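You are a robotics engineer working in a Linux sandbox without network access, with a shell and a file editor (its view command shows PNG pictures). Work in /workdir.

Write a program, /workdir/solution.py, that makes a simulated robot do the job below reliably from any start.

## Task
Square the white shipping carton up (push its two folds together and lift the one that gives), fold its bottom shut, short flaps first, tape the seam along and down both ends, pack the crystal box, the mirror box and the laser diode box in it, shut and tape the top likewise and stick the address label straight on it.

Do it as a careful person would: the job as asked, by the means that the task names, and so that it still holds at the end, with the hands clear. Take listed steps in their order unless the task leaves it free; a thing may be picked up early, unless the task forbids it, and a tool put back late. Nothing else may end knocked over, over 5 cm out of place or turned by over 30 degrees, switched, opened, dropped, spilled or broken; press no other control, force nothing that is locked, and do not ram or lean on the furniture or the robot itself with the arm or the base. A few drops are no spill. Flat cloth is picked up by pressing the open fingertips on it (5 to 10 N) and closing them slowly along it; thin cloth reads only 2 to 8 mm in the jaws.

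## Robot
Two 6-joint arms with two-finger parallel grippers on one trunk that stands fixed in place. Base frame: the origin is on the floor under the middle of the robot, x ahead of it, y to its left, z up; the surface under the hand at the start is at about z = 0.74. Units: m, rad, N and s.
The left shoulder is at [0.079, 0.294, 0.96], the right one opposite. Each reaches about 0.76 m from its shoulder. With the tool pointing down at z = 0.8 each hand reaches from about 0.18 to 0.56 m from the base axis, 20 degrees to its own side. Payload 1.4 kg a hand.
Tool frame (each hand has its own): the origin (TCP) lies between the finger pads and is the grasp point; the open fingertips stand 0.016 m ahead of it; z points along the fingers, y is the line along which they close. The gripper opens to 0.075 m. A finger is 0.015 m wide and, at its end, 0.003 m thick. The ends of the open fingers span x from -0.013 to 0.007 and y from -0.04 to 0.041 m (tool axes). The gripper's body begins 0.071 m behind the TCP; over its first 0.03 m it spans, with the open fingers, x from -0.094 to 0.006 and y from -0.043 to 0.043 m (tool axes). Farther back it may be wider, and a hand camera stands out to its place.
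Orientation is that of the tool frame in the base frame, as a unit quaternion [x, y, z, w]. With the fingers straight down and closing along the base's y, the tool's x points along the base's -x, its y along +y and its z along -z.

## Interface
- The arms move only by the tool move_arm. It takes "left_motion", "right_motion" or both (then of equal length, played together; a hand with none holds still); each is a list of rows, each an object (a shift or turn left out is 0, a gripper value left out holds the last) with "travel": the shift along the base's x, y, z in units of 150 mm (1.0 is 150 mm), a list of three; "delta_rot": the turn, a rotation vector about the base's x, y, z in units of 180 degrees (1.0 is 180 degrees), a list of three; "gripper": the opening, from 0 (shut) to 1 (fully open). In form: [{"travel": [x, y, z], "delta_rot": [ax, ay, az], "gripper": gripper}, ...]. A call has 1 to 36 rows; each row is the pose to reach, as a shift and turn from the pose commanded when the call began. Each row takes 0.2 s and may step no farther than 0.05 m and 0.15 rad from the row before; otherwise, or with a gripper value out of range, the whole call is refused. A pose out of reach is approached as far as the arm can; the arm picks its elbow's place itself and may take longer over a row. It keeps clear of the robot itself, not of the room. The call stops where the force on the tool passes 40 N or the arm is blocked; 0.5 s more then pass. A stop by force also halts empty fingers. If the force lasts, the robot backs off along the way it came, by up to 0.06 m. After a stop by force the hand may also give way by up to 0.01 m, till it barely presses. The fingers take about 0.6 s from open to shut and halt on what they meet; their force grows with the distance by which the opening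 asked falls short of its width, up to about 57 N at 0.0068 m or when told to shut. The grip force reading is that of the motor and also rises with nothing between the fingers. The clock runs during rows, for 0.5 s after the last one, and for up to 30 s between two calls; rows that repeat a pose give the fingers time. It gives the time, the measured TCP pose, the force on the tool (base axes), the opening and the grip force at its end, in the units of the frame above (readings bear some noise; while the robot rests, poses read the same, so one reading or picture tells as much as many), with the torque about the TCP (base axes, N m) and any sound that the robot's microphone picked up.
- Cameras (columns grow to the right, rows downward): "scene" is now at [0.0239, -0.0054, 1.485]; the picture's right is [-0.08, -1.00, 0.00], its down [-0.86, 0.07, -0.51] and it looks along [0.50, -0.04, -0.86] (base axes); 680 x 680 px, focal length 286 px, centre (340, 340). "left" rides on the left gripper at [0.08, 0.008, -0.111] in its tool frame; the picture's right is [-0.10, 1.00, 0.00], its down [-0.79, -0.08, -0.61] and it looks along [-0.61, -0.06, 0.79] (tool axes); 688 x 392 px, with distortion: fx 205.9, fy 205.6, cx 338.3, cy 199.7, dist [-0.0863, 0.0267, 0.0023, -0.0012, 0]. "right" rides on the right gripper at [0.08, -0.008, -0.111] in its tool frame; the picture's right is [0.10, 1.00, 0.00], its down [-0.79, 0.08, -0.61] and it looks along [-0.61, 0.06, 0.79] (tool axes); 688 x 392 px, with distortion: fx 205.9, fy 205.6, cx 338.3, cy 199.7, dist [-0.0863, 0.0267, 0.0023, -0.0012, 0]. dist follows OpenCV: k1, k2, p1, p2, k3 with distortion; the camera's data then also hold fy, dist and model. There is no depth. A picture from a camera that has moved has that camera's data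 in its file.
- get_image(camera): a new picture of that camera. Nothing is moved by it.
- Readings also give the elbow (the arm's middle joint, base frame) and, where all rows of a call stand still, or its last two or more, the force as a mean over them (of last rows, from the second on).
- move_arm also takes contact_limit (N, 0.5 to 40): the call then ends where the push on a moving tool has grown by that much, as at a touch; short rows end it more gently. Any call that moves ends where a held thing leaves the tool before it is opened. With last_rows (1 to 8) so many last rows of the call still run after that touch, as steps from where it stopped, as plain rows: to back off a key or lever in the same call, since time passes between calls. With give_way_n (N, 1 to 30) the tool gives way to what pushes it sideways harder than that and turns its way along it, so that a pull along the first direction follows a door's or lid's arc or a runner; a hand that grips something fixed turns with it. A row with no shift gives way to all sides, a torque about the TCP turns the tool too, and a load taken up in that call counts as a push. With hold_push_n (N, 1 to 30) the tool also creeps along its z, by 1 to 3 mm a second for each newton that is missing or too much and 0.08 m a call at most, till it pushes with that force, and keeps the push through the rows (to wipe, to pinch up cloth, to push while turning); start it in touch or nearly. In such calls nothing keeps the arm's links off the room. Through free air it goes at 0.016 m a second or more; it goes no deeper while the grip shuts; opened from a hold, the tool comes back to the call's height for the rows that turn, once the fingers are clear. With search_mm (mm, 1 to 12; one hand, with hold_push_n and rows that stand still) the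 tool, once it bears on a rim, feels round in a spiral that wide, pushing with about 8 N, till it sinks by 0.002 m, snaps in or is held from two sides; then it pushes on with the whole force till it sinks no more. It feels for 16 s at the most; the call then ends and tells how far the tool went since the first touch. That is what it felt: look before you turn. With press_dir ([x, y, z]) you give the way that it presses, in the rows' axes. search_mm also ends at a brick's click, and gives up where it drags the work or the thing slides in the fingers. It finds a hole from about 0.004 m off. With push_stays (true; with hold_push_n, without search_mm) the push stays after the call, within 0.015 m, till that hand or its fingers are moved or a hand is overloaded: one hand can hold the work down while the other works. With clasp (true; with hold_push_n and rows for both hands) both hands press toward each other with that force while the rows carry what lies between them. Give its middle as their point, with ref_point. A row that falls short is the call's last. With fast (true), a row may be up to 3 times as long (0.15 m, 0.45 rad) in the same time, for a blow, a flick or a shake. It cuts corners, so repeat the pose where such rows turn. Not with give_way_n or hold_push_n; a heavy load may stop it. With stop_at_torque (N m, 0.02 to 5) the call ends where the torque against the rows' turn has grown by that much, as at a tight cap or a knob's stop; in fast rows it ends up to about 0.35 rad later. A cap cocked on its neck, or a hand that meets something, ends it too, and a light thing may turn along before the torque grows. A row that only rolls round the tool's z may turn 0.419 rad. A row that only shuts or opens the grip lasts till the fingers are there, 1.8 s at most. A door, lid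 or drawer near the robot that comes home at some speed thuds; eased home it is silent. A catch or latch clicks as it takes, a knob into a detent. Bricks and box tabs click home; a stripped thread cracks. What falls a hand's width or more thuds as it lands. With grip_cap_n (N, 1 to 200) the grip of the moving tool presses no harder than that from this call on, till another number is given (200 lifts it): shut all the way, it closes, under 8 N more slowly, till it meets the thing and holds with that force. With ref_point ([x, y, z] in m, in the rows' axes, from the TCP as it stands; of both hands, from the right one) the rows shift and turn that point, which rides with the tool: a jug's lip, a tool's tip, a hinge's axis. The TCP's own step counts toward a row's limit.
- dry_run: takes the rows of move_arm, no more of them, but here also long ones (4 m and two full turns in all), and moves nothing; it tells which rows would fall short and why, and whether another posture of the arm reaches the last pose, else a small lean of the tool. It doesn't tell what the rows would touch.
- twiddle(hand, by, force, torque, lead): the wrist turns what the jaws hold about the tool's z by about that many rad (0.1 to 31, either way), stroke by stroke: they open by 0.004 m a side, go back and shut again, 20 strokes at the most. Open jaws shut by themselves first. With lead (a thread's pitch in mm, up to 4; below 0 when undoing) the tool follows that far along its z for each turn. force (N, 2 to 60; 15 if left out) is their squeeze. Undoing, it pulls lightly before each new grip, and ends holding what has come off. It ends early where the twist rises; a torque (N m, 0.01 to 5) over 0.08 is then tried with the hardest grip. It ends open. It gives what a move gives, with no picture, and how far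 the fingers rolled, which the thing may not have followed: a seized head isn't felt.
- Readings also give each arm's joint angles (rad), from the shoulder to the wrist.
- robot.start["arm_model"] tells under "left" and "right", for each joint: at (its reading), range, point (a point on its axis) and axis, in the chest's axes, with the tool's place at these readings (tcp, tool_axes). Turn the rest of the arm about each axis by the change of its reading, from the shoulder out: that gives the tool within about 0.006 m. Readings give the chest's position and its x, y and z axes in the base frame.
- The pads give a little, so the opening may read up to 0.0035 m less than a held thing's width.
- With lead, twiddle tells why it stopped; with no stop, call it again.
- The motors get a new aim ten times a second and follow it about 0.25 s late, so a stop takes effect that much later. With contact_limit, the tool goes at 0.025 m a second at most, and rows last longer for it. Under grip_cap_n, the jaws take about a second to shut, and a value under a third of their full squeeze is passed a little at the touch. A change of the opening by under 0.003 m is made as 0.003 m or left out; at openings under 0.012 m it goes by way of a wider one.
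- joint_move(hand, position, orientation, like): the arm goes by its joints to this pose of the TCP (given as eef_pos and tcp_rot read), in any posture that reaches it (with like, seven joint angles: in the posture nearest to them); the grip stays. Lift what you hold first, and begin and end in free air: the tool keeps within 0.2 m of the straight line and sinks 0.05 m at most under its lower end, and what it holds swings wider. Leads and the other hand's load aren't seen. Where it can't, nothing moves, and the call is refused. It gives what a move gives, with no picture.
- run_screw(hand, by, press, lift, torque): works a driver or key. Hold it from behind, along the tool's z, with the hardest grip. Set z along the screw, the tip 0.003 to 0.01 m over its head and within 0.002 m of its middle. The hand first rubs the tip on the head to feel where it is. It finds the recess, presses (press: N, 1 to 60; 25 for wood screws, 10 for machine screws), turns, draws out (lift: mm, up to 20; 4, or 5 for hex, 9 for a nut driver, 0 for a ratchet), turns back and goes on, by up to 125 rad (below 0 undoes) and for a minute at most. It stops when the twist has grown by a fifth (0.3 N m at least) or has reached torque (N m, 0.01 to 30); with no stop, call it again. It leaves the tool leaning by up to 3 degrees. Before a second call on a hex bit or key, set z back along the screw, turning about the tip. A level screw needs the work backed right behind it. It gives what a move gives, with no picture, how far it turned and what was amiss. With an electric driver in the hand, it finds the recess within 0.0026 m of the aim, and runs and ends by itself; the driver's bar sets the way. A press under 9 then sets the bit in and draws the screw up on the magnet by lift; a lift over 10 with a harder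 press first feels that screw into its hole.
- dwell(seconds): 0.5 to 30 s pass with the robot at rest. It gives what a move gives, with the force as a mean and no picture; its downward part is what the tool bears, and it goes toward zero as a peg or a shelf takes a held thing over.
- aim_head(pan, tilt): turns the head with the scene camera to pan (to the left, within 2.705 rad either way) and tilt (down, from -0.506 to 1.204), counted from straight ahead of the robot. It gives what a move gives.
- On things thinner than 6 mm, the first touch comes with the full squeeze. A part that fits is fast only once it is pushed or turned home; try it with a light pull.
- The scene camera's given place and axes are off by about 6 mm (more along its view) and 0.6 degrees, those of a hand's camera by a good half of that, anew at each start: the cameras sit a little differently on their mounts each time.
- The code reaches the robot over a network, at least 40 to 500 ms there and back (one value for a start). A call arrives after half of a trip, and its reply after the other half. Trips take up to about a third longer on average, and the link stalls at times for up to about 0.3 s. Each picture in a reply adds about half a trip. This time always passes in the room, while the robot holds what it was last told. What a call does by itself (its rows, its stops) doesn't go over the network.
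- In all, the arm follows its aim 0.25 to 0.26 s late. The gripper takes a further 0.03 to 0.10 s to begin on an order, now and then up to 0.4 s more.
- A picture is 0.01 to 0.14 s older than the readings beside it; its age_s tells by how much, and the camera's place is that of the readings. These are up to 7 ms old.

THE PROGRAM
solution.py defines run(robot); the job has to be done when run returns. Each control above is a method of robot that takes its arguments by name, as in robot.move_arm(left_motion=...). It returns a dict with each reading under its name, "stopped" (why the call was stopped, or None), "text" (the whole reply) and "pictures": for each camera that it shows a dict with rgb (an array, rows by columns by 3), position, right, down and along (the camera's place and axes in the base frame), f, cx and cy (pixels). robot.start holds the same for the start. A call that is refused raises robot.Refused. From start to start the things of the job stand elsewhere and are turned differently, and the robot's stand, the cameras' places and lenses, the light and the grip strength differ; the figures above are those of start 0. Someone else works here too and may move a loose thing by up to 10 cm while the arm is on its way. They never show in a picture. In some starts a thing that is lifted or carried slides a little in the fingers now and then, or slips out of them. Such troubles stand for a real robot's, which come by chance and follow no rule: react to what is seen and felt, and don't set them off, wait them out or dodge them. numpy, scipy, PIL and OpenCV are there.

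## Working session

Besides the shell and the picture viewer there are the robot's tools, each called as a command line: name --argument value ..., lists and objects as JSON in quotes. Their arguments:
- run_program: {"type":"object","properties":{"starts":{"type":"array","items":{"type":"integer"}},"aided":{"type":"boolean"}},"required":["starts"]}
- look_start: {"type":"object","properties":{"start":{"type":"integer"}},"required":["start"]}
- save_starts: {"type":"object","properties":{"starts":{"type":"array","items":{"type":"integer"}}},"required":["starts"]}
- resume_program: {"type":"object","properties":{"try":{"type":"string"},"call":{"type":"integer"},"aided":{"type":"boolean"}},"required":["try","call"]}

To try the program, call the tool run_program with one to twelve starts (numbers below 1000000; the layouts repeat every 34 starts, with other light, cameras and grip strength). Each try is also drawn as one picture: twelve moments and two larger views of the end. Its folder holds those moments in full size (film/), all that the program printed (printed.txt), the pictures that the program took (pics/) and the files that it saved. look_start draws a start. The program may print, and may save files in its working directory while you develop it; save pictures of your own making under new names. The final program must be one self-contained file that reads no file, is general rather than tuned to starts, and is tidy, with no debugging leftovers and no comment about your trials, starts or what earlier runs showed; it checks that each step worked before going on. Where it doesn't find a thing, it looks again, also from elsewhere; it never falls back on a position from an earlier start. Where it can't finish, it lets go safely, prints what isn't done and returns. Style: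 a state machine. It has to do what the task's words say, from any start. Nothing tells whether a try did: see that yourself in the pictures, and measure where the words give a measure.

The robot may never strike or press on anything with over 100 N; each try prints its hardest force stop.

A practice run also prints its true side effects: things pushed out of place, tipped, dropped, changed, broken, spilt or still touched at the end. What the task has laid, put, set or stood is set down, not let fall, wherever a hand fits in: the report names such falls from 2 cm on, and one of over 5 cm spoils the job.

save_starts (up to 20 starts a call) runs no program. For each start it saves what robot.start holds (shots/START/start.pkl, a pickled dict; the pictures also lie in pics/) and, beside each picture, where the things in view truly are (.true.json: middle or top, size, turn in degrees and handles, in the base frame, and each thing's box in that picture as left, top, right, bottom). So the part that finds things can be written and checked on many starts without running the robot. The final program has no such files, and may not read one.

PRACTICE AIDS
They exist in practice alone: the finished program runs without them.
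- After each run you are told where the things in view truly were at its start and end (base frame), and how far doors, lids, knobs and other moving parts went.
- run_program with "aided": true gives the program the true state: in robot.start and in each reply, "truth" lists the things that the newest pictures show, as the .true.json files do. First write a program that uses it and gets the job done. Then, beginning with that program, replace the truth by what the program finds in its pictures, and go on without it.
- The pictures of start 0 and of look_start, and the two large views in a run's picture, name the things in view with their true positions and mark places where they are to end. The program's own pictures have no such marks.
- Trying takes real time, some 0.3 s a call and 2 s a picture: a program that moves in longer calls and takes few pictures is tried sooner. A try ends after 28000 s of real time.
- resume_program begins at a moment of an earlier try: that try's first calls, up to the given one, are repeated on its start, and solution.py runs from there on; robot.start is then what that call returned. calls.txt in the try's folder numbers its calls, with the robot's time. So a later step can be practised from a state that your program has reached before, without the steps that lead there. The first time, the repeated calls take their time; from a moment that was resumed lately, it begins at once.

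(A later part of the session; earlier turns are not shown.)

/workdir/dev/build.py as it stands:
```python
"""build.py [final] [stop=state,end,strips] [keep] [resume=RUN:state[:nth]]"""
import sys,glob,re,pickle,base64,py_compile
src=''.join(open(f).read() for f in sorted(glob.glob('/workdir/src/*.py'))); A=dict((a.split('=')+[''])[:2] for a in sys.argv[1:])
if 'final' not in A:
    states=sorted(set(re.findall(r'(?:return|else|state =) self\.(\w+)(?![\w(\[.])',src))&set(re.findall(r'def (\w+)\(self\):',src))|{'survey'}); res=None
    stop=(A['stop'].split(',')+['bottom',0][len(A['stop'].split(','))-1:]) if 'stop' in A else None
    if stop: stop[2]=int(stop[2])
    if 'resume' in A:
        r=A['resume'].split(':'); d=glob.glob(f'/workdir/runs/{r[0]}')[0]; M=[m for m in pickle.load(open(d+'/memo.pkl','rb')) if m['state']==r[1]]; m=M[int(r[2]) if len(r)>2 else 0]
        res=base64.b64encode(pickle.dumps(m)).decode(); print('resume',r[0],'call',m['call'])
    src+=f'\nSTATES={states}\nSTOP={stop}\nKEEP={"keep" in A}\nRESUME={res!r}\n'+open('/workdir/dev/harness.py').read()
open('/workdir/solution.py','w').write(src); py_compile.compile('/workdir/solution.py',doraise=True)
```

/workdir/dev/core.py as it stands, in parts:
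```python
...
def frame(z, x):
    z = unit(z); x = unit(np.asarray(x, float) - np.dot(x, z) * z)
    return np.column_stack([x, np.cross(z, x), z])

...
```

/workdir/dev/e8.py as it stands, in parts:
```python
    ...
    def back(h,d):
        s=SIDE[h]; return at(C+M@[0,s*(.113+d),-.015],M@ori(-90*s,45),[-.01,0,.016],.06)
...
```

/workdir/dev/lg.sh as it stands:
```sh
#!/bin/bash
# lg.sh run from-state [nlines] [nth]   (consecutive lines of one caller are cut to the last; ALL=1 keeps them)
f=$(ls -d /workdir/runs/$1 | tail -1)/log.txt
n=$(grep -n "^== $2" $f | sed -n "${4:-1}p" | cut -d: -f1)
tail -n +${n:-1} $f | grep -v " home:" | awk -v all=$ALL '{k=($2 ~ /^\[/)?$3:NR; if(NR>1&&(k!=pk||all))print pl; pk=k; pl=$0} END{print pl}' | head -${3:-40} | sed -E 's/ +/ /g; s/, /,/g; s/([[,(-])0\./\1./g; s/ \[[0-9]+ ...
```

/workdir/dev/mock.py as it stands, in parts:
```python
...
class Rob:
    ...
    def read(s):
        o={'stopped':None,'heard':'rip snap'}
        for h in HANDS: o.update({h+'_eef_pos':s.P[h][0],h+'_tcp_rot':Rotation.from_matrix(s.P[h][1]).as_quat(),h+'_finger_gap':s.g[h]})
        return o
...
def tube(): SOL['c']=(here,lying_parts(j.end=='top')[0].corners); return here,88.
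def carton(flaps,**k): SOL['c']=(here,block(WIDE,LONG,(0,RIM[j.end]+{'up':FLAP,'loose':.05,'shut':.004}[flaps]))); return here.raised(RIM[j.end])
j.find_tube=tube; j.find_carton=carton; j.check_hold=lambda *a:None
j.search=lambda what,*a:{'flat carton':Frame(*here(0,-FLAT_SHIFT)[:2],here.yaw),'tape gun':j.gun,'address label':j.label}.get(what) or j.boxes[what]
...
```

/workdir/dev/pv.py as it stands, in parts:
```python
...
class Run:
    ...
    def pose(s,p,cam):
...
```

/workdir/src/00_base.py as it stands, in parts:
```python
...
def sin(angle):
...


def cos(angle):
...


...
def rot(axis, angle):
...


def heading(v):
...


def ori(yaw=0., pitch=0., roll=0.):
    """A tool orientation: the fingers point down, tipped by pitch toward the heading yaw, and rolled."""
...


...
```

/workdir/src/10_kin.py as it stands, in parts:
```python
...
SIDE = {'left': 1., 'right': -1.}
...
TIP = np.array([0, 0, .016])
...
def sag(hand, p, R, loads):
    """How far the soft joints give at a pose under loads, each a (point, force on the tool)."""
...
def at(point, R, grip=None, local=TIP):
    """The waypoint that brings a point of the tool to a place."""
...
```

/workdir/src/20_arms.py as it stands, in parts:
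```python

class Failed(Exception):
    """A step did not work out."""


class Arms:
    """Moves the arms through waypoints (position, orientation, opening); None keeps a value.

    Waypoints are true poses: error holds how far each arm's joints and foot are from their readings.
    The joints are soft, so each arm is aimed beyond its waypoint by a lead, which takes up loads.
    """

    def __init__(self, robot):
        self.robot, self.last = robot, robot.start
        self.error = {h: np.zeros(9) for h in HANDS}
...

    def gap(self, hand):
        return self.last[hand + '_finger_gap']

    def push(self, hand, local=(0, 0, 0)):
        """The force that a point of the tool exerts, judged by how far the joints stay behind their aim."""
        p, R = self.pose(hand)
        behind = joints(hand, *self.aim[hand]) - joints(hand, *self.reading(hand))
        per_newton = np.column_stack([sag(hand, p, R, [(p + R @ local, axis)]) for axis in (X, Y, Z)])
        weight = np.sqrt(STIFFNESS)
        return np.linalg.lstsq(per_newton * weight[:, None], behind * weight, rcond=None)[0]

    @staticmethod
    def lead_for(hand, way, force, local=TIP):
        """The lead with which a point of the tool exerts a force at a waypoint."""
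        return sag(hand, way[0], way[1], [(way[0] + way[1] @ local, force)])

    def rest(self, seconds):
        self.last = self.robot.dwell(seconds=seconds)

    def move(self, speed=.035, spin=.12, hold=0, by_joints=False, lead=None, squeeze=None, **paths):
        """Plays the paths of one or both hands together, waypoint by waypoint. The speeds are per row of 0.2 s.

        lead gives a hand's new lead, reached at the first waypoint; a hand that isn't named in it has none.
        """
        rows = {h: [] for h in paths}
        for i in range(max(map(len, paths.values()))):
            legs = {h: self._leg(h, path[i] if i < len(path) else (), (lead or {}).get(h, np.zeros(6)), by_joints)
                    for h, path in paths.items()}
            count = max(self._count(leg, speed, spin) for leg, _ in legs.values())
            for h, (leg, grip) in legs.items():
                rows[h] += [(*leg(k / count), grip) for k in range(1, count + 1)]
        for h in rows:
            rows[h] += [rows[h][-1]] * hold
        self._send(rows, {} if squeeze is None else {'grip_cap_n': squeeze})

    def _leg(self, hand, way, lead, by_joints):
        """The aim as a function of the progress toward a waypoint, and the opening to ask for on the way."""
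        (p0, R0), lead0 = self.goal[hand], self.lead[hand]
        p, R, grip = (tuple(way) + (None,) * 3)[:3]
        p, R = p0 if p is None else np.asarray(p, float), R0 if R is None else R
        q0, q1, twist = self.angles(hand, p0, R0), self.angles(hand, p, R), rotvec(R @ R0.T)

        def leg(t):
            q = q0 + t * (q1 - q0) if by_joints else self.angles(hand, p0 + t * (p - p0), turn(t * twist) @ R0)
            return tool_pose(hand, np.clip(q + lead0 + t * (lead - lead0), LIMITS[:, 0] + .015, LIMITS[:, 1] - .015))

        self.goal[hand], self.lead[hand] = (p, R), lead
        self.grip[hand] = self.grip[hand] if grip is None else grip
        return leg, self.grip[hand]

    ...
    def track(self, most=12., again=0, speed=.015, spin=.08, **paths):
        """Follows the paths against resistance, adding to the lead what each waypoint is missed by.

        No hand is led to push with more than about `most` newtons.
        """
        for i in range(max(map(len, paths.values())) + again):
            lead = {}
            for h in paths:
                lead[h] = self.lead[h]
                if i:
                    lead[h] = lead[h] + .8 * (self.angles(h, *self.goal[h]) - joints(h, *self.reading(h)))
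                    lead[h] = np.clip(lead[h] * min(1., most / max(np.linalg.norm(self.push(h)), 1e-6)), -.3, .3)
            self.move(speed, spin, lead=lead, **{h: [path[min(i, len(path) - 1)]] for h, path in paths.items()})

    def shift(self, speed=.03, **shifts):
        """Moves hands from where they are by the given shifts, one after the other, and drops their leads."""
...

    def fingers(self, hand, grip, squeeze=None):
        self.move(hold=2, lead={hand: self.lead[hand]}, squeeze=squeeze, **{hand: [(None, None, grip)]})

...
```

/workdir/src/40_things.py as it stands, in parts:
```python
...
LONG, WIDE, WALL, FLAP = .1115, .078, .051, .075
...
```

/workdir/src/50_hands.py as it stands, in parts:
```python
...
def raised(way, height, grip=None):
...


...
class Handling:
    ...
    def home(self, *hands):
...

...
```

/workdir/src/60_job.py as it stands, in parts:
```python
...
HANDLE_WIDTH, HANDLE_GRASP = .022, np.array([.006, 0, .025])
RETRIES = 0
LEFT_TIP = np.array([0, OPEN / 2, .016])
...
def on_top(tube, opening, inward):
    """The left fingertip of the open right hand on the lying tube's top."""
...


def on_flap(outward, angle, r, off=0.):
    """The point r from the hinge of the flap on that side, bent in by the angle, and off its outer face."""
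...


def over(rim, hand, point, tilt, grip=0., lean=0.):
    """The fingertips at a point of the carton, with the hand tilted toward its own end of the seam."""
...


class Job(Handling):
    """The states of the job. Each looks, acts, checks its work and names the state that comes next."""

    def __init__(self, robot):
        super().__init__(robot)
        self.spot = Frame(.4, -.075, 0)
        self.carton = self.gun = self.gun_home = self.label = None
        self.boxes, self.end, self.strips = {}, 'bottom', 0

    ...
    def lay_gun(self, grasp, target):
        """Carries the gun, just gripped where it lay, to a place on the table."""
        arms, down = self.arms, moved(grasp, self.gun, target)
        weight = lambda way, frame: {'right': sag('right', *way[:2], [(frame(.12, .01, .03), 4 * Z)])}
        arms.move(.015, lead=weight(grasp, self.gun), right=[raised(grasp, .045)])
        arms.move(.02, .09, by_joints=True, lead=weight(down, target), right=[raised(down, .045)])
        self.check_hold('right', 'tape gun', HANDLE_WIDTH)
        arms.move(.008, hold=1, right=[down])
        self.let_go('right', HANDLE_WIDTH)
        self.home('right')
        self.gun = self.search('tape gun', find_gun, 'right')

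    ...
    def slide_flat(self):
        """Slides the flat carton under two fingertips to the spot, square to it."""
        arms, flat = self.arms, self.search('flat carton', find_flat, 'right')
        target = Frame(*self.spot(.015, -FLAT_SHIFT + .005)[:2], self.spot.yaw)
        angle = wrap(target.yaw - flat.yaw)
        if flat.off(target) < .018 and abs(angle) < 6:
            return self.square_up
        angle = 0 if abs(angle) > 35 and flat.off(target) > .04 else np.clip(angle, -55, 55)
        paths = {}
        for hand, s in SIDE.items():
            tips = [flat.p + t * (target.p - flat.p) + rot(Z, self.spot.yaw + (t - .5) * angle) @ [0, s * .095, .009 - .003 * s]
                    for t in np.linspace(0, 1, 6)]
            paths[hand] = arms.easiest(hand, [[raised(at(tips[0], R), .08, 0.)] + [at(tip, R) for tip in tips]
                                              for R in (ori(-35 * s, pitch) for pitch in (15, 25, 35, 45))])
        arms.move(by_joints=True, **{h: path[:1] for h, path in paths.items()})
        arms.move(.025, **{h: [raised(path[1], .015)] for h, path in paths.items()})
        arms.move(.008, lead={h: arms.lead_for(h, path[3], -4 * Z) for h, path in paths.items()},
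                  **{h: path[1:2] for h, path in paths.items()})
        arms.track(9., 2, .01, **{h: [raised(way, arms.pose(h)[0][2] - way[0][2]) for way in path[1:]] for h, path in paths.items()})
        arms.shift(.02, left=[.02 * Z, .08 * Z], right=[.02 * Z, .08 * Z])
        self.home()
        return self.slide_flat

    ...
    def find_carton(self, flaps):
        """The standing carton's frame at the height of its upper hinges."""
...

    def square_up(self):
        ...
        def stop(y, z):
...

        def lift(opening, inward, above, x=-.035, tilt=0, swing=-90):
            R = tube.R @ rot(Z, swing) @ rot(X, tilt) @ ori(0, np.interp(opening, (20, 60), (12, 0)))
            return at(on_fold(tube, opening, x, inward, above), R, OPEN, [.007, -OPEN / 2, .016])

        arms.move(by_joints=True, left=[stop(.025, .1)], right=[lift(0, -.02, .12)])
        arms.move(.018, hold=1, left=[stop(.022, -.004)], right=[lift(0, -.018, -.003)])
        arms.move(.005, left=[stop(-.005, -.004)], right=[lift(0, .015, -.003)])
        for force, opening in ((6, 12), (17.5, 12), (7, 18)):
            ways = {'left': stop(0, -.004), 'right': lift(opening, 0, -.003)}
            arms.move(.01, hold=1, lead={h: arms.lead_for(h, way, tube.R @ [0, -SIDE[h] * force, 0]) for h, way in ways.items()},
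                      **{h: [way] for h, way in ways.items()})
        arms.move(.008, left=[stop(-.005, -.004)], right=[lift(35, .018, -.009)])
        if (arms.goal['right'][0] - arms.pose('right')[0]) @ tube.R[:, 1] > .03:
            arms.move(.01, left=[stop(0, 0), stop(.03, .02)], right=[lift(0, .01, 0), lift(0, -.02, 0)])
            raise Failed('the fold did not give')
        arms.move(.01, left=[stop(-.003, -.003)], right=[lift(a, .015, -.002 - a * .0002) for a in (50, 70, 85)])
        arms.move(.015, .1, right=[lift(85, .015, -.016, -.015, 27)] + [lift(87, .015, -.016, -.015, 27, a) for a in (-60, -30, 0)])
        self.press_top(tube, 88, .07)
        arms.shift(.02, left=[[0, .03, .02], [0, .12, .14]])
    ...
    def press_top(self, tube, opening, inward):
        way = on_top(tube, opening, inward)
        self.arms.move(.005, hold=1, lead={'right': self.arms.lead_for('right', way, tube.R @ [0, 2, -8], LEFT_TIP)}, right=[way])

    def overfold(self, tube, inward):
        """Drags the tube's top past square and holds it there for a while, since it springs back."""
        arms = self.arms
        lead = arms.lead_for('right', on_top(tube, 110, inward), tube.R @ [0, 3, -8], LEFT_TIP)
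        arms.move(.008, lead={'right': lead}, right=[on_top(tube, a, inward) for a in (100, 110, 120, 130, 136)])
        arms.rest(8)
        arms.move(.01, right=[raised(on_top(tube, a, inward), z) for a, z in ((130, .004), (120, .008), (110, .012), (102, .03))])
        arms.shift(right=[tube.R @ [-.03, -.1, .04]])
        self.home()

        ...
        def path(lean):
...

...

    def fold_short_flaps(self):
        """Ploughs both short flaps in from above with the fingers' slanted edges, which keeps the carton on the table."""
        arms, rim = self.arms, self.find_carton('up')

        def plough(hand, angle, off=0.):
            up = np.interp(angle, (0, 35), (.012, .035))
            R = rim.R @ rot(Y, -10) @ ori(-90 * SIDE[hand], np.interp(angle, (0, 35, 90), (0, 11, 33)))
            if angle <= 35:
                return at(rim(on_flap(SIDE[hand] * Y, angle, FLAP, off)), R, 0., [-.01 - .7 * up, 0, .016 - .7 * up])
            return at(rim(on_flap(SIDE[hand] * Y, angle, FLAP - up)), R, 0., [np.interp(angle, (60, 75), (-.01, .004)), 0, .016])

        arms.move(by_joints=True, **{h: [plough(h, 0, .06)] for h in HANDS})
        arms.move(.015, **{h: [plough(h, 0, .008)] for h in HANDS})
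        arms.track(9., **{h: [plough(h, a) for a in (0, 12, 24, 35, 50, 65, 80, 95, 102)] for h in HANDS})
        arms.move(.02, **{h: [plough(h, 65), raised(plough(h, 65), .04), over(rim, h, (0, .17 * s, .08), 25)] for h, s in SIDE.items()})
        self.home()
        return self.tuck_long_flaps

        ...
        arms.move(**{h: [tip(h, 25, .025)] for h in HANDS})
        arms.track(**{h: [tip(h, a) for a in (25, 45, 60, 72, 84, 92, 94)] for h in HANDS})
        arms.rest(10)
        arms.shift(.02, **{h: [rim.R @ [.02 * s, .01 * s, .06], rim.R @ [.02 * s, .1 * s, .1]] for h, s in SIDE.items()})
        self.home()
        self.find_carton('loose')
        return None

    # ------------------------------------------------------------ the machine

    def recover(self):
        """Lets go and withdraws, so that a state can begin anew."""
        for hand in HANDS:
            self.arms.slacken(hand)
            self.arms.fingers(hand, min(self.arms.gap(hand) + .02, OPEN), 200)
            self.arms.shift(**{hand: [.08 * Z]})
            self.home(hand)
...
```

```bash
cd /workdir; python3 - <<'E'
p='src/60_job.py'; s=open(p).read()
a=s.index('    def fold_short_flaps(self):'); b=s.index('    # ------------------------------------------------------------ the machine')
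s=s[:a]+'''    def bear_down(self, force, **paths):
        """Moves fingertips along paths while they press down, so that the carton stays put on the table."""
        arms = self.arms
        arms.move(.008, hold=2, lead={h: arms.lead_for(h, path[1], -force * Z) for h, path in paths.items()}, **paths)
        if max(np.linalg.norm(arms.pose(h)[0] - path[-1][0]) for h, path in paths.items()) > .025:
            raise Failed('a flap does not go down')

    def fold_short_flaps(self):
        arms, rim = self.arms, self.find_carton('up')
        arms.move(by_joints=True, **{h: [plough(rim, s * Y, 0, .06)] for h, s in SIDE.items()})
        arms.move(.015, **{h: [plough(rim, s * Y, 0, .006)] for h, s in SIDE.items()})
        self.bear_down(4.5, **{h: [plough(rim, s * Y, a) for a in range(0, 101, 20)] for h, s in SIDE.items()})
        arms.move(.02, **{h: [plough(rim, s * Y, 75), plough(rim, s * Y, 45, .01), plough(rim, s * Y, 10, .06)] for h, s in SIDE.items()})
        self.home()
        return self.tuck_far_flap

    def tuck_far_flap(self):
        """Bends the far long flap in over the short ones, which the edge of the right hand holds down meanwhile."""
        arms, rim = self.arms, self.find_carton('up')

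        def keel(y, z):
            return at(rim(-.03, y, z), rim.R @ ori(96, 47, 180), 0., [-.0535, 0, -.0275])

        def pinch(angle, grip, y=.072, r=.045):
            return over(rim, 'left', on_flap(X, angle, r) + y * Y, 65, grip, angle)

        arms.move(by_joints=True, left=[over(rim, 'left', (0, .11, .09), 35)], right=[(rim(-.02, -.14, .115), rim.R @ ori(70, 40), 0.)])
        arms.move(right=[(rim(-.03, -.09, .12), rim.R @ ori(80, 47, 90)), keel(-.05, .1)])
        arms.track(left=[over(rim, 'left', (0, .07, z), 35) for z in (.04, .01, -.01)],
                   right=[keel(-.03, z) for z in (.08, .06, .04, .02)])
        arms.track(right=[keel(-.02, .005), keel(0, .003), keel(0, -.003)])
        arms.move(left=[over(rim, 'left', (0, .1, .05), 35), over(rim, 'left', (0, .15, .06), 50), pinch(0, .05, .15, .058)])
        arms.track(left=[pinch(0, .05, .12, .053), pinch(0, .05)], again=1)
        arms.fingers('left', 0., 20)
        arms.track(left=[pinch(a, 0.) for a in (12, 24, 36, 48, 56)])
        arms.shift(.02, right=[rim.R @ [-.005, -.025, .045], rim.R @ [.005, -.06, .105]])
        arms.move(right=[(rim(-.03, -.09, .13), rim.R @ ori(80, 47, 90)), (rim(-.02, -.14, .125), rim.R @ ori(70, 40))])
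        self.bear_down(3., left=[pinch(a, 0.) for a in (60, 68, 74)])
        arms.move(.01, left=[pinch(a, 0.) for a in (55, 40)])
        arms.fingers('left', .03)
        arms.move(.015, left=[pinch(38, .03, .15, .058)])
        self.home()
        return self.press_long_flaps

    def press_long_flaps(self):
        """Presses both long flaps flat, so that they stay near shut."""
        arms, rim = self.arms, self.find_carton('loose')

        def far(angle, off=0.):
            return over(rim, 'left', on_flap(X, angle, .06, off + .004) + .04 * Y, 45)

        def near(angle, off=0.):
            return plough(rim, -X, angle, off, -.03 * Y)

        arms.move(by_joints=True, left=[over(rim, 'left', (.06, .1, .11), 45)], right=[near(0, .05)])
        arms.move(.015, left=[far(20, .015)], right=[near(0, .006)])
        self.bear_down(5.5, left=[far(a) for a in (25, 35, 50, 65, 80, 97)], right=[near(a) for a in (0, 20, 40, 60, 80, 97)])
        arms.move(.02, left=[far(75), far(45, .015), over(rim, 'left', (.04, .13, .1), 45)], right=[near(75), near(45, .01), near(15, .04)])
        self.home()
        self.find_carton('shut')
        return None

'''+s[b:]
s=s.replace('''class Job(Handling):''','''def plough(rim, outward, angle, off=0., along=0.):
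    """The fingers' slanted edge on the top edge of a flap, and their tips on its face once it leans further than they do."""
    R = rim.R @ rot(Y, -10 * abs(outward[1])) @ ori(heading(-outward), np.interp(angle, (0, 30, 60, 90), (10, 22, 32, 38)))
    if angle < 26:
        return at(rim(on_flap(outward, angle, FLAP, off) + along), R, 0., [-.02, 0, .006])
    return at(rim(on_flap(outward, angle, FLAP - .014, off) + along), R, 0., [np.interp(angle, (55, 70), (-.01, .004)), 0, .016])


class Job(Handling):''')
s=s.replace("        arms.rest(8)\n","        arms.rest(1)\n")
open(p,'w').write(s)
E
python3 dev/mock.py fold_short_flaps,tuck_far_flap,press_long_flaps; python3 dev/build.py resume=065_start0:fold_short_flaps keep
```

```text
resume 065_start0 call 105Traceback (most recent call last):
  File "/workdir/dev/mock.py", line 62, in <module>
    for st in A[1].split(','): getattr(j,st)()
                               ~~~~~~~~~~~~~^^
  File "<string>", line 1047, in fold_short_flaps
  File "<string>", line 1041, in bear_down
Failed: a flap does not go down
```

resume_program --try "065_start0" --call 105 --aided true

```text
start 0: the program ran to its end; ended at 206 s after 10 calls; force stops 0; side effects: none; picture: runs/067_start0/film.png
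truly, at the start (base frame, m): white shipping carton middle [0.437, -0.125, 0.742], turned -103.0 degrees; crystal box middle [0.468, 0.185, 0.757], turned 37.0 degrees; white shipping carton inside top [0.394, -0.115, 0.818], turned -103.0 degrees; mirror box middle [0.447, 0.085, 0.757], turned 26.0 degrees; laser diode box middle [0.326, 0.143, 0.755], turned 22.0 degrees; address label middle [0.585, 0.142, 0.815], turned -89.0 degrees; white shipping carton front bottom flap middle [0.35, -0.105, 0.742], turned to 0.0 degrees (shut 90.0, open 0.0); white shipping carton left bottom flap middle [0.362, -0.072, 0.748], turned to 0.0 degrees (shut 90.0, open 0.0); white shipping carton back bottom flap middle [0.316, -0.251, 0.751], turned to 0.0 degrees (shut 90.0, open 0.0); white shipping carton left wall middle [0.445, -0.091, 0.748], turned to 2.0 degrees (shut 90.0, open 0.0); white shipping carton back wall middle [0.403, -0.271, 0.751], turned to 178.0 degrees (shut 90.0, open 0.0); white shipping carton left top flap middle [0.528, -0.11, 0.748], turned to 0.0 degrees (shut 90.0, open 0.0); white shipping carton front top flap middle [0.523, -0.145, 0.742], turned to 0.0 degrees (shut 90.0, open 0.0); white shipping carton back top flap middle [0.489, -0.291, 0.751], turned to 0.0 degrees (shut 90.0, open 0.0); label feeder middle [0.611, 0.142, 0.777], turned -89.0 degrees
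truly, at the end (base frame, m): white shipping carton middle [0.317, 0.003, 0.866], turned -90.0 degrees; crystal box middle [0.468, 0.185, 0.757], turned 37.0 degrees; white shipping carton inside top [0.394, 0.003, 0.911], turned -90.0 degrees; mirror box middle [0.392, 0.297, 0.757], turned 1.0 degrees; laser diode box middle [0.324, 0.15, 0.755], turned 18.0 degrees; address label middle [0.585, 0.142, 0.815], turned -89.0 degrees; white shipping carton left bottom flap middle [0.394, 0.112, 0.951], turned to 9.4 degrees (shut 90.0, open 0.0); white shipping carton left wall middle [0.394, 0.118, 0.866], turned to 92.6 degrees (shut 90.0, open 0.0); red tape gun middle [0.38, -0.548, 0.769], turned -110.0 degrees; white shipping carton front bottom flap middle [0.317, 0.003, 0.955], turned to 0.5 degrees (shut 90.0, open 0.0); white shipping carton left top flap middle [0.394, 0.117, 0.781], turned to 1.3 degrees (shut 90.0, open 0.0); white shipping carton back bottom flap middle [0.47, 0.01, 0.955], turned to 0.4 degrees (shut 90.0, open 0.0); white shipping carton front top flap middle [0.315, 0.003, 0.778], turned to -2.4 degrees (shut 90.0, open 0.0); white shipping carton back wall middle [0.47, 0.01, 0.866], turned to 87.4 degrees (shut 90.0, open 0.0); white shipping carton right bottom flap middle [0.393, -0.099, 0.951], turned to 10.1 degrees (shut 90.0, open 0.0); white shipping carton back top flap middle [0.467, 0.01, 0.778], turned to 5.2 degrees (shut 90.0, open 0.0)
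truly, parts that move: white shipping carton front bottom flap turns from 90 (shut) to 0 (open) degrees: 0 at the start, 0 to 0.5 on the way, 0.5 at the end; white shipping carton left bottom flap turns from 90 (shut) to 0 (open) degrees: 0 at the start, 0 to 24.6 on the way, 9.4 at the end; white shipping carton back bottom flap turns from 90 (shut) to 0 (open) degrees: 0 at the start, 0 to 0.8 on the way, 0.4 at the end; white shipping carton left wall turns from 90 (shut) to 0 (open) degrees: 2 at the start, 2 to 94.7 on the way, 92.6 at the end; white shipping carton back wall turns from 90 (shut) to 0 (open) degrees: 178 at the start, 85.3 to 178 on the way, 87.4 at the end; white shipping carton left top flap turns from 90 (shut) to 0 (open) degrees: 0 at the start, 0 to 1.3 on the way, 1.3 at the end; white shipping carton front top flap turns from 90 (shut) to 0 (open) degrees: 0 at the start, -16.9 to 1.4 on the way, -2.4 at the end; white shipping carton back top flap turns from 90 (shut) to 0 (open) degrees: 0 at the start, 0 to 17.9 on the way, 5.2 at the end
fold_short_flaps: a flap does not go down
Not done: fold_short_flaps and all that follows it.
```

```bash
cd /workdir; dev/lg.sh 067_start0 fold_short_flaps 40
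```

```text
== fold_short_flaps bottom call 105 t 182 | 
 ? find_carton 0.175 up (.398,-.061,.5) T(.396,-.062,.0)
 107 :1045 l e[0,3,0] F[0,0,0] g0 r e[-2,-1,0] F[0,0,0] g0 m17 | C[.319,-.062,.866] y-90 t90 w90
 108 :1046 l e[1,0,1] F[0,0,0] g0 r e[-3,0,-2] F[0,0,1] g0 m18 | C[.319,-.062,.866] y-90 t90 w90
 109 :1039 l e[8,62,0] a14 F[2,-12,-13] g0 r e[16,-62,4] a15 F[2,12,-13] g0 | C[.343,-.061,.864] y-90 t90 w91 leb=22 rib=24 frt=-17
!! fold_short_flaps Failed('a flap does not go down')
 110 :1104 l e[8,1,2] F[1,-12,-13] g20 | C[.343,-.062,.864] y-90 t90 w90 leb=22 rib=24 bat=18 frt=-17
 111 :1105 l e[-1,15,-3] F[0,-2,0] g20 | C[.33,-.024,.866] y-88 t90 w95 leb=25 rib=16 bat=6 frt=-5
 113 :1104 r e[4,4,2] F[0,2,-6] g20 | C[.318,.003,.866] y-90 t90 w93 leb=9 rib=10 bat=5
 114 :1105 r e[2,-2,-5] F[-1,0,2] g20 | C[.317,.003,.866] y-90 t90 w93 leb=9 rib=10 bat=5
END C[.317,.003,.866] y-90 t90 w93 leb=9 rib=10 bat=5 {'left': [-.8,1.4,-.8,5.3,3.6,1.1,21.3,-3.5,-.4],'right': [-.1,-1.6,1.0,-2.7,.6,.3,-6.9,-2.7,-3.9]}
```

```bash
cd /workdir; python3 - <<'E'
p='src/20_arms.py'; s=open(p).read()
s=s.replace('''class Failed(Exception):''','''def pushing(hand, way, force, local=TIP):
    """The waypoint with the lead by which a point of the tool exerts a force there."""
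    return (*way, None)[:3] + (sag(hand, way[0], way[1], [(way[0] + way[1] @ local, force)]),)


class Failed(Exception):''')
s=s.replace('''(position, orientation, opening); None keeps a value.''','''(position, orientation, opening, lead); None keeps a value.''')
a=s.index('    @staticmethod\n    def lead_for'); b=s.index('    def rest(self')
s=s[:a]+s[b:]
s=s.replace('by_joints=False, lead=None, squeeze=None, **paths','by_joints=False, squeeze=None, **paths')
s=s.replace('''The speeds are per row of 0.2 s.

        lead gives a hand's new lead, reached at the first waypoint; a hand that isn't named in it has none.
        """''','''The speeds are per row of 0.2 s."""''')
s=s.replace('''            legs = {h: self._leg(h, path[i] if i < len(path) else (), (lead or {}).get(h, np.zeros(6)), by_joints)
                    for h, path in paths.items()}''','''            legs = {h: self._leg(h, path[min(i, len(path) - 1)], by_joints) for h, path in paths.items()}''')
s=s.replace('def _leg(self, hand, way, lead, by_joints):','def _leg(self, hand, way, by_joints):')
s=s.replace('''        p, R, grip = (tuple(way) + (None,) * 3)[:3]
''','''        p, R, grip, lead = (*way, None, None, np.zeros(6))[:3] + (way[3] if len(way) > 3 else np.zeros(6),)
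'''.replace("(*way, None, None, np.zeros(6))[:3] + (way[3] if len(way) > 3 else np.zeros(6),)","*way, *(None, None, None, np.zeros(6))[len(way):]"))
s=s.replace("self.move(speed, spin, lead=lead, **{h: [path[min(i, len(path) - 1)]] for h, path in paths.items()})",
 "self.move(speed, spin, **{h: [(*path[min(i, len(path) - 1)], None)[:3] + (lead[h],)] for h, path in paths.items()})")
s=s.replace("self.move(hold=2, lead={hand: self.lead[hand]}, squeeze=squeeze, **{hand: [(None, None, grip)]})","self.move(hold=2, squeeze=squeeze, **{hand: [(None, None, grip, self.lead[hand])]})")
s=s.replace("    def gap(self, hand):",'''    def miss(self, *hands):
        """How far the hands are, at most, from their last waypoints."""
        return max(np.linalg.norm(self.pose(h)[0] - self.goal[h][0]) for h in hands)

    def gap(self, hand):''')
open(p,'w').write(s)

p='src/60_job.py'; s=open(p).read()
s=s.replace('''        weight = lambda way, frame: {'right': sag('right', *way[:2], [(frame(.12, .01, .03), 4 * Z)])}
        arms.move(.015, lead=weight(grasp, self.gun), right=[raised(grasp, .045)])
        arms.move(.02, .09, by_joints=True, lead=weight(down, target), right=[raised(down, .045)])
''','''        middle = grasp[1].T @ (self.gun(GUN_MIDDLE) - grasp[0])
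        arms.move(.015, right=[pushing('right', raised(grasp, .045), GUN_WEIGHT * Z, middle)])
        arms.move(.02, .09, by_joints=True, right=[pushing('right', raised(down, .045), GUN_WEIGHT * Z, middle)])
''')
s=s.replace("RETRIES = 0","GUN_WEIGHT, GUN_MIDDLE = 4., np.array([.12, .01, .03])\nRETRIES = 0")
s=s.replace('''        arms.move(.008, lead={h: arms.lead_for(h, path[3], -4 * Z) for h, path in paths.items()},
                  **{h: path[1:2] for h, path in paths.items()})''','''        arms.move(.008, **{h: [pushing(h, path[1], -4 * Z)] for h, path in paths.items()})''')
s=s.replace('''            ways = {'left': stop(0, -.004), 'right': lift(opening, 0, -.003)}
            arms.move(.01, hold=1, lead={h: arms.lead_for(h, way, tube.R @ [0, -SIDE[h] * force, 0]) for h, way in ways.items()},
                      **{h: [way] for h, way in ways.items()})''','''            arms.move(.01, hold=1, left=[pushing('left', stop(0, -.004), -force * tube.R[:, 1])],
                      right=[pushing('right', lift(opening, 0, -.003), force * tube.R[:, 1])])''')
s=s.replace('''        way = on_top(tube, opening, inward)
        self.arms.move(.005, hold=1, lead={'right': self.arms.lead_for('right', way, tube.R @ [0, 2, -8], LEFT_TIP)}, right=[way])''',
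'''        self.arms.move(.005, hold=1, right=[pushing('right', on_top(tube, opening, inward), tube.R @ [0, 2, -8], LEFT_TIP)])''')
s=s.replace('''        lead = arms.lead_for('right', on_top(tube, 110, inward), tube.R @ [0, 3, -8], LEFT_TIP)
        arms.move(.008, lead={'right': lead}, right=[on_top(tube, a, inward) for a in (100, 110, 120, 130, 136)])
        arms.rest(1)
''','''        arms.move(.008, hold=5, right=[pushing('right', on_top(tube, a, inward), tube.R @ [0, 3, -8], LEFT_TIP) for a in (100, 110, 120, 130, 136)])
''').replace("Drags the tube's top past square and holds it there for a while, since it springs back.","Drags the tube's top past square, since it springs back.")
a=s.index('    def bear_down(self'); b=s.index('    def fold_short_flaps')
s=s[:a]+'''    def bend(self, **paths):
        self.arms.move(.008, hold=2, **paths)
        if self.arms.miss(*paths) > .03:
            raise Failed('a flap does not go down')

'''+s[b:]
s=s.replace("self.bear_down(4.5, **{h: [plough(rim, s * Y, a) for a in range(0, 101, 20)] for h, s in SIDE.items()})",
"self.bend(**{h: [pushing(h, plough(rim, s * Y, a), rim.R @ flap_force(s * Y, a)) for a in (8, 25, 40, 55, 70, 85, 100)] for h, s in SIDE.items()})")
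s=s.replace("self.bear_down(3., left=[pinch(a, 0.) for a in (60, 68, 74)])","self.bend(left=[pushing('left', pinch(a, 0.), -3 * Z) for a in (60, 70)])")
s=s.replace("self.bear_down(5.5, left=[far(a) for a in (25, 35, 50, 65, 80, 97)], right=[near(a) for a in (0, 20, 40, 60, 80, 97)])",
"""self.bend(left=[pushing('left', far(a), rim.R @ flap_force(X, a) * min(a / 45 - .5, 1)) for a in (35, 55, 67, 76, 83, 90, 97)],
                  right=[pushing('right', near(a), rim.R @ flap_force(-X, a)) for a in (0, 12, 25, 40, 58, 78, 97)])""")
s=s.replace('''def plough(rim''','''def flap_force(outward, angle):
    """The force that bends a flap, with a little more downward than it takes."""
    dip = max(angle, 35) + 8 * cos(angle)
    return abs(outward) @ [4.5, 3.2, 0] * np.interp(angle, (0, 25), (.3, 1)) * (-cos(dip) * outward - sin(dip) * Z)


def plough(rim''')
open(p,'w').write(s)
p='dev/mock.py'; s=open(p).read()
s=s.replace("j.find_tube=tube;","j.arms.miss=lambda *a:0; j.find_tube=tube;")
open(p,'w').write(s)
E
grep -n "lead" src/60_job.py src/50_hands.py src/40_things.py; python3 dev/mock.py fold_short_flaps,tuck_far_flap,press_long_flaps; python3 dev/build.py resume=065_start0:fold_short_flaps keep
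```

```text
margin, carton(min,end), table, feeder
fold_short_flaps:1045 l[10,50,50,99,99] r[12,50,50,99,99] 
fold_short_flaps:1046 l[18,6,6,99,99] r[20,6,6,99,99] 
bend:1039 l[19,-63,-58,99,99] r[22,-65,-62,99,99] 
fold_short_flaps:1048 l[21,-64,45,99,99] r[19,-65,45,99,99] 
home:745 l[10,62,99,99,99] r[12,63,99,99,99] 
tuck_far_flap:1062 l[10,13,13,99,99] r[12,32,32,99,99] 
tuck_far_flap:1063 r[16,24,25,99,99] 
tuck_far_flap:1064 l[23,-53,-53,99,99] r[11,-53,-53,99,99] hh39
tuck_far_flap:1066 r[4,-74,-74,99,99] hh21
tuck_far_flap:1067 l[25,-37,33,99,99] 
tuck_far_flap:1068 l[25,-29,-29,99,99] 
tuck_far_flap:1069 l[30,-8,-8,99,99] 
tuck_far_flap:1070 l[31,-44,-44,99,91] 
tuck_far_flap:1071 r[6,-62,27,99,99] 
tuck_far_flap:1072 r[16,27,40,99,99] 
bend:1039 l[22,-43,-38,99,51] 
tuck_far_flap:1074 l[30,-44,-36,99,58] 
tuck_far_flap:1075 l[44,-43,-43,99,97] 
tuck_far_flap:1076 l[33,-31,33,99,96] 
home:745 l[10,47,99,99,99] r[12,51,99,99,99] 
press_long_flaps:1090 l[10,57,57,99,99] r[12,19,55,99,99] 
press_long_flaps:1091 l[18,10,10,99,99] r[16,18,18,99,99] 
bend:1039 l[26,-63,-63,99,99] r[16,-53,-50,99,99] hh31
press_long_flaps:1094 l[20,-60,52,99,99] r[19,-56,31,99,99] 
home:745 l[10,66,99,99,99] r[12,17,99,99,99] 
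resume 065_start0 call 105
```

resume_program --try "065_start0" --call 105 --aided true

```text
start 0: the program ran to its end; ended at 269 s after 39 calls; force stops 0; side effects: pk carton back bottom is still touched; pk carton front bottom is still touched; picture: runs/068_start0/film.png
truly, at the start (base frame, m): white shipping carton middle [0.437, -0.125, 0.742], turned -103.0 degrees; crystal box middle [0.468, 0.185, 0.757], turned 37.0 degrees; white shipping carton inside top [0.394, -0.115, 0.818], turned -103.0 degrees; mirror box middle [0.447, 0.085, 0.757], turned 26.0 degrees; laser diode box middle [0.326, 0.143, 0.755], turned 22.0 degrees; address label middle [0.585, 0.142, 0.815], turned -89.0 degrees; white shipping carton front bottom flap middle [0.35, -0.105, 0.742], turned to 0.0 degrees (shut 90.0, open 0.0); white shipping carton left bottom flap middle [0.362, -0.072, 0.748], turned to 0.0 degrees (shut 90.0, open 0.0); white shipping carton back bottom flap middle [0.316, -0.251, 0.751], turned to 0.0 degrees (shut 90.0, open 0.0); white shipping carton left wall middle [0.445, -0.091, 0.748], turned to 2.0 degrees (shut 90.0, open 0.0); white shipping carton back wall middle [0.403, -0.271, 0.751], turned to 178.0 degrees (shut 90.0, open 0.0); white shipping carton left top flap middle [0.528, -0.11, 0.748], turned to 0.0 degrees (shut 90.0, open 0.0); white shipping carton front top flap middle [0.523, -0.145, 0.742], turned to 0.0 degrees (shut 90.0, open 0.0); white shipping carton back top flap middle [0.489, -0.291, 0.751], turned to 0.0 degrees (shut 90.0, open 0.0); label feeder middle [0.611, 0.142, 0.777], turned -89.0 degrees
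truly, at the end (base frame, m): white shipping carton middle [0.362, -0.085, 0.866], turned -70.0 degrees; crystal box middle [0.468, 0.185, 0.757], turned 37.0 degrees; mirror box middle [0.392, 0.297, 0.757], turned 1.0 degrees; laser diode box middle [0.326, 0.143, 0.755], turned 22.0 degrees; address label middle [0.585, 0.142, 0.815], turned -89.0 degrees; white shipping carton left bottom flap middle [0.409, 0.008, 0.913], turned to 89.0 degrees (shut 90.0, open 0.0); white shipping carton front bottom flap middle [0.371, -0.082, 0.954], turned to 12.8 degrees (shut 90.0, open 0.0); white shipping carton back bottom flap middle [0.473, -0.05, 0.921], turned to 82.8 degrees (shut 90.0, open 0.0); white shipping carton left wall middle [0.397, 0.044, 0.866], turned to 88.1 degrees (shut 90.0, open 0.0); white shipping carton back wall middle [0.508, -0.037, 0.866], turned to 91.9 degrees (shut 90.0, open 0.0); white shipping carton right bottom flap middle [0.462, -0.13, 0.913], turned to 89.5 degrees (shut 90.0, open 0.0); white shipping carton front top flap middle [0.359, -0.086, 0.778], turned to -4.7 degrees (shut 90.0, open 0.0); white shipping carton right wall middle [0.474, -0.166, 0.866], turned to 88.1 degrees (shut 90.0, open 0.0); white shipping carton left top flap middle [0.397, 0.043, 0.781], turned to 1.3 degrees (shut 90.0, open 0.0); white shipping carton back top flap middle [0.502, -0.039, 0.777], turned to 9.1 degrees (shut 90.0, open 0.0); label feeder middle [0.611, 0.142, 0.777], turned -89.0 degrees
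truly, parts that move: white shipping carton front bottom flap turns from 90 (shut) to 0 (open) degrees: 0 at the start, -11.4 to 13.4 on the way, 12.8 at the end; white shipping carton left bottom flap turns from 90 (shut) to 0 (open) degrees: 0 at the start, 0 to 101.7 on the way, 89 at the end; white shipping carton back bottom flap turns from 90 (shut) to 0 (open) degrees: 0 at the start, 0 to 86.5 on the way, 82.8 at the end; white shipping carton left wall turns from 90 (shut) to 0 (open) degrees: 2 at the start, 2 to 90 on the way, 88.1 at the end; white shipping carton back wall turns from 90 (shut) to 0 (open) degrees: 178 at the start, 90 to 178 on the way, 91.9 at the end; white shipping carton left top flap turns from 90 (shut) to 0 (open) degrees: 0 at the start, 0 to 1.3 on the way, 1.3 at the end; white shipping carton front top flap turns from 90 (shut) to 0 (open) degrees: 0 at the start, -6.1 to 1.4 on the way, -4.7 at the end; white shipping carton back top flap turns from 90 (shut) to 0 (open) degrees: 0 at the start, 0 to 9.1 on the way, 9.1 at the end
press_long_flaps: a flap does not go down
s.items()})
    ~~~~~~~~~^^^^^^^^^^^^^^^^^^^^^^^^^^^^^^^^^^^^^^^^^^^^^^^^^^^^^^^^^^^^^^^^^^^^^^^^^^^^^^^^^^^^^^^^^^^^^^^^^^^^^^^^^^^
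  File "solution.py", line 1174, in _move
    try: _mv(s, *a, **k)
         ~~~^^^^^^^^^^^^
  File "solution.py", line 218, in move
    self._send(rows, {} if squeeze is None else {'grip_cap_n': squeeze})
    ~~~~~~~~~~^^^^^^^^^^^^^^^^^^^^^^^^^^^^^^^^^^^^^^^^^^^^^^^^^^^^^^^^^^
  File "solution.py", line 272, in _send
    raise Failed(f'the arm was stopped ({stop})')
<run_path>.Failed: the arm was stopped (left hand out of reach, approached as far as the arm can)
```

```bash
cd /workdir; dev/lg.sh 068_start0 fold_short_flaps 40
```

```text
== fold_short_flaps bottom call 105 t 182 | 
 ? find_carton 0.175 up (.398,-.061,.5) T(.396,-.062,.0)
 107 :1045 l e[-1,2,0] F[0,0,0] g0 r e[-2,-1,-1] F[0,0,0] g0 m17 | C[.319,-.062,.866] y-90 t90 w90
 108 :1046 l e[1,1,0] F[0,0,0] g0 r e[-3,-1,-3] F[0,0,1] g0 m18 | C[.319,-.062,.866] y-90 t90 w90
 109 :1039 l e[-1,5,0] F[0,-1,-4] g0 r e[1,-7,-1] F[0,1,-4] g0 | C[.32,-.06,.866] y-90 t90 w90 leb=102 rib=102
 110 :1048 l e[-2,1,-2] F[0,0,0] g0 r e[0,0,-3] F[0,0,1] g0 m16 | C[.321,-.06,.866] y-90 t90 w90 leb=53 rib=52
== tuck_far_flap bottom call 111 t 200 | C[.321,-.06,.866] y-90 t90 w90 leb=53 rib=52
 ? find_carton 0.175 up (.398,-.057,.6) T(.398,-.060,.0)
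 113 :1062 l e[0,0,2] F[0,0,-1] g0 r e[-1,-1,0] F[0,0,0] g0 | C[.321,-.06,.866] y-90 t90 w90 leb=53 rib=52
 114 :1063 r e[1,-2,-2] F[0,1,0] g0 m13 | C[.321,-.06,.866] y-90 t90 w90 leb=53 rib=52
 118 :1064 l e[2,-5,3] F[1,0,-4] g0 r e[3,1,5] F[0,1,-2] g0 m9 | C[.321,-.06,.866] y-90 t90 w90 leb=100 rib=73
 121 :1066 r e[0,1,0] F[-1,2,-2] g0 m2 | C[.321,-.056,.866] y-90 t90 w88 leb=100 rib=102
 122 :1067 l e[-1,0,0] F[0,0,0] g50 | C[.321,-.056,.866] y-89 t90 w88 leb=87 rib=100
 125 :1068 l e[0,1,-1] F[0,0,-1] g50 | C[.321,-.056,.866] y-89 t90 w88 leb=86 rib=100
 126 :1069 l e[1,0,-3] F[0,0,0] g3 | C[.318,-.056,.866] y-88 t90 w87 leb=86 rib=100
 131 :1070 l e[1,0,4] F[0,-1,-1] g3 | C[.316,-.056,.867] y-88 t89 w88 bab=54 leb=86 rib=100
 132 :1071 r e[1,0,-5] F[0,-1,1] g0 m15 | C[.315,-.056,.867] y-89 t89 w88 bab=54 leb=86 rib=89
 133 :1072 r e[0,2,-1] F[0,-1,1] g0 m19 | C[.314,-.056,.867] y-89 t89 w88 bab=55 leb=86 rib=89
 134 :1039 l e[1,0,3] F[1,-1,-4] g3 m14 | C[.315,-.055,.867] y-88 t90 w87 bab=66 leb=87 rib=89 frb=-11
 135 :1074 l e[1,-1,1] F[-1,1,0] g3 | C[.314,-.058,.867] y-88 t90 w87 bab=40 leb=83 rib=88
 136 :1075 l e[1,-1,1] F[0,1,0] g30 | C[.314,-.057,.866] y-88 t90 w87 bab=32 leb=81 rib=88
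 137 :1076 l e[-1,-1,-3] F[-1,1,1] g30 | C[.314,-.057,.866] y-88 t90 w87 bab=32 leb=81 rib=88
== press_long_flaps bottom call 138 t 254 | C[.314,-.057,.866] y-88 t90 w87 bab=32 leb=81 rib=88
 ? find_carton 0.175 loose (.392,-.054,1.8) T(.390,-.054,2.0)
 140 :1090 l e[-1,1,0] F[0,0,0] g0 r e[-1,-3,-1] F[0,0,0] g0 m12 | C[.314,-.057,.866] y-88 t90 w87 bab=32 leb=81 rib=88
 141 :1091 l e[-1,0,0] F[0,0,0] g0 r e[0,0,0] F[0,0,0] g0 m12 | C[.314,-.057,.866] y-88 t90 w87 bab=32 leb=81 rib=88
 142 :1039 l e[47,5,23] a12 F[-2,-3,-8] g0 r e[-22,-8,1] a5 F[5,1,-11] g0 | C[.36,-.086,.866] y-70 t90 w88 bab=62 leb=87 rib=89 frb=13 bat=8 frt=-6
!! press_long_flaps Failed('a flap does not go down')
 143 :1105 l e[-19,-1,-11] a5 F[-1,-2,-7] g20 | C[.362,-.085,.866] y-70 t90 w88 bab=86 leb=89 rib=90 frb=13 bat=9 frt=-5
 144 :1106 l e[0,0,0] F[0,0,0] g20 | C[.362,-.085,.866] y-70 t90 w88 bab=83 leb=89 rib=90 frb=13 bat=9 frt=-5
Traceback (most recent call last):
 File "solution.py",line 1117,in run
 state = state()
 File "solution.py",line 1197,in w
 try: return f(self)
 ~^^^^^^
 File "solution.py",line 1092,in press_long_flaps
 self.bend(left=[pushing('left',far(a),rim.R @ flap_force(X,a) * min(a / 45 - .5,1)) for a in (35,55,67,76,83,90,97)],
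 ~~~~~~~~~^^^^^^^^^^^^^^^^^^^^^^^^^^^^^^^^^^^^^^^^^^^^^^^^^^^^^^^^^^^^^^^^^^^^^^^^^^^^^^^^^^^^^^^^^^^^^^^^^^^^^^^^^^^^^^^^^^^^^^
```

```bash
cd /workdir; python3 - <<'E'
p='src/60_job.py'; s=open(p).read()
a=s.index("        self.bend(left=[pushing('left', far(a)"); b=s.index("        arms.move(.02, left=[far(75)")
s=s[:a]+'''        self.bend(left=[pushing('left', far(a), rim.R @ flap_force(X, a) * min(a / 45 - .5, 1)) for a in (35, 55, 72, 88)]
                  + [pushing('left', far(90), rim.R @ [-1, 0, -10])])
        self.bend(right=[pushing('right', near(a), rim.R @ flap_force(-X, a)) for a in (8, 25, 40, 58, 78, 95)])
'''+s[b:]
s=s.replace("off + .004) + .04 * Y, 45)","off + .004) + .05 * Y, 45)").replace("return plough(rim, -X, angle, off, -.03 * Y)","return plough(rim, -X, angle, off, -.02 * Y)")
s=s.replace('''"""Presses both long flaps flat, so that they stay near shut."""''','''"""Presses both long flaps flat, so that they stay near shut. The far one is held down while the near one is bent."""''')
open(p,'w').write(s)
E
python3 dev/mock.py press_long_flaps | grep hh; python3 dev/build.py resume=068_start0:press_long_flaps keep
```

```text
bend:1039 l[28,-53,-38,99,94] r[17,-54,-52,99,99] hh39
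resume 068_start0 call 138
```

resume_program --try "068_start0" --call 138 --aided true

```text
start 0: the program ran to its end; ended at 273 s after 7 calls; force stops 0; side effects: pk carton is still touched; pk carton back bottom is still touched; pk carton front bottom is still touched; picture: runs/069_start0/film.png
truly, at the start (base frame, m): white shipping carton middle [0.437, -0.125, 0.742], turned -103.0 degrees; crystal box middle [0.468, 0.185, 0.757], turned 37.0 degrees; white shipping carton inside top [0.394, -0.115, 0.818], turned -103.0 degrees; mirror box middle [0.447, 0.085, 0.757], turned 26.0 degrees; laser diode box middle [0.326, 0.143, 0.755], turned 22.0 degrees; address label middle [0.585, 0.142, 0.815], turned -89.0 degrees; white shipping carton front bottom flap middle [0.35, -0.105, 0.742], turned to 0.0 degrees (shut 90.0, open 0.0); white shipping carton left bottom flap middle [0.362, -0.072, 0.748], turned to 0.0 degrees (shut 90.0, open 0.0); white shipping carton back bottom flap middle [0.316, -0.251, 0.751], turned to 0.0 degrees (shut 90.0, open 0.0); white shipping carton left wall middle [0.445, -0.091, 0.748], turned to 2.0 degrees (shut 90.0, open 0.0); white shipping carton back wall middle [0.403, -0.271, 0.751], turned to 178.0 degrees (shut 90.0, open 0.0); white shipping carton left top flap middle [0.528, -0.11, 0.748], turned to 0.0 degrees (shut 90.0, open 0.0); white shipping carton front top flap middle [0.523, -0.145, 0.742], turned to 0.0 degrees (shut 90.0, open 0.0); white shipping carton back top flap middle [0.489, -0.291, 0.751], turned to 0.0 degrees (shut 90.0, open 0.0); label feeder middle [0.611, 0.142, 0.777], turned -89.0 degrees
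truly, at the end (base frame, m): white shipping carton middle [0.355, -0.094, 0.866], turned -46.0 degrees; crystal box middle [0.468, 0.185, 0.757], turned 37.0 degrees; white shipping carton inside top [0.41, -0.041, 0.911], turned -46.0 degrees; mirror box middle [0.392, 0.297, 0.757], turned 1.0 degrees; laser diode box middle [0.326, 0.143, 0.755], turned 22.0 degrees; address label middle [0.585, 0.142, 0.815], turned -89.0 degrees; white shipping carton front bottom flap middle [0.365, -0.085, 0.953], turned to 20.9 degrees (shut 90.0, open 0.0); white shipping carton back bottom flap middle [0.454, 0.001, 0.951], turned to 25.9 degrees (shut 90.0, open 0.0); white shipping carton back wall middle [0.466, 0.013, 0.866], turned to 90.2 degrees (shut 90.0, open 0.0); white shipping carton left bottom flap middle [0.359, 0.012, 0.918], turned to 83.4 degrees (shut 90.0, open 0.0); white shipping carton right bottom flap middle [0.462, -0.094, 0.917], turned to 83.8 degrees (shut 90.0, open 0.0); white shipping carton left wall middle [0.333, 0.039, 0.866], turned to 89.8 degrees (shut 90.0, open 0.0); white shipping carton front top flap middle [0.354, -0.096, 0.778], turned to -2.9 degrees (shut 90.0, open 0.0); white shipping carton right wall middle [0.489, -0.121, 0.866], turned to 89.8 degrees (shut 90.0, open 0.0); white shipping carton back top flap middle [0.465, 0.012, 0.778], turned to 2.2 degrees (shut 90.0, open 0.0); white shipping carton left top flap middle [0.333, 0.039, 0.782], turned to 1.3 degrees (shut 90.0, open 0.0)
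truly, parts that move: white shipping carton front bottom flap turns from 90 (shut) to 0 (open) degrees: 0 at the start, -11.4 to 22.2 on the way, 20.9 at the end; white shipping carton left bottom flap turns from 90 (shut) to 0 (open) degrees: 0 at the start, 0 to 101.7 on the way, 83.4 at the end; white shipping carton back bottom flap turns from 90 (shut) to 0 (open) degrees: 0 at the start, 0 to 66 on the way, 25.9 at the end; white shipping carton left wall turns from 90 (shut) to 0 (open) degrees: 2 at the start, 2 to 90 on the way, 89.8 at the end; white shipping carton back wall turns from 90 (shut) to 0 (open) degrees: 178 at the start, 90 to 178 on the way, 90.2 at the end; white shipping carton left top flap turns from 90 (shut) to 0 (open) degrees: 0 at the start, 0 to 1.3 on the way, 1.3 at the end; white shipping carton front top flap turns from 90 (shut) to 0 (open) degrees: 0 at the start, -6.4 to 2.3 on the way, -2.9 at the end; white shipping carton back top flap turns from 90 (shut) to 0 (open) degrees: 0 at the start, -3.2 to 4.4 on the way, 2.2 at the end
press_long_flaps: a flap does not go down
s.items()})
    ~~~~~~~~~^^^^^^^^^^^^^^^^^^^^^^^^^^^^^^^^^^^^^^^^^^^^^^^^^^^^^^^^^^^^^^^^^^^^^^^^^^^^^^^^^^^^^^^^^^^^^^^^^^^^^^^^^^^
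  File "solution.py", line 1175, in _move
    try: _mv(s, *a, **k)
         ~~~^^^^^^^^^^^^
  File "solution.py", line 218, in move
    self._send(rows, {} if squeeze is None else {'grip_cap_n': squeeze})
    ~~~~~~~~~~^^^^^^^^^^^^^^^^^^^^^^^^^^^^^^^^^^^^^^^^^^^^^^^^^^^^^^^^^^
  File "solution.py", line 272, in _send
    raise Failed(f'the arm was stopped ({stop})')
<run_path>.Failed: the arm was stopped (left hand out of reach, approached as far as the arm can)
```

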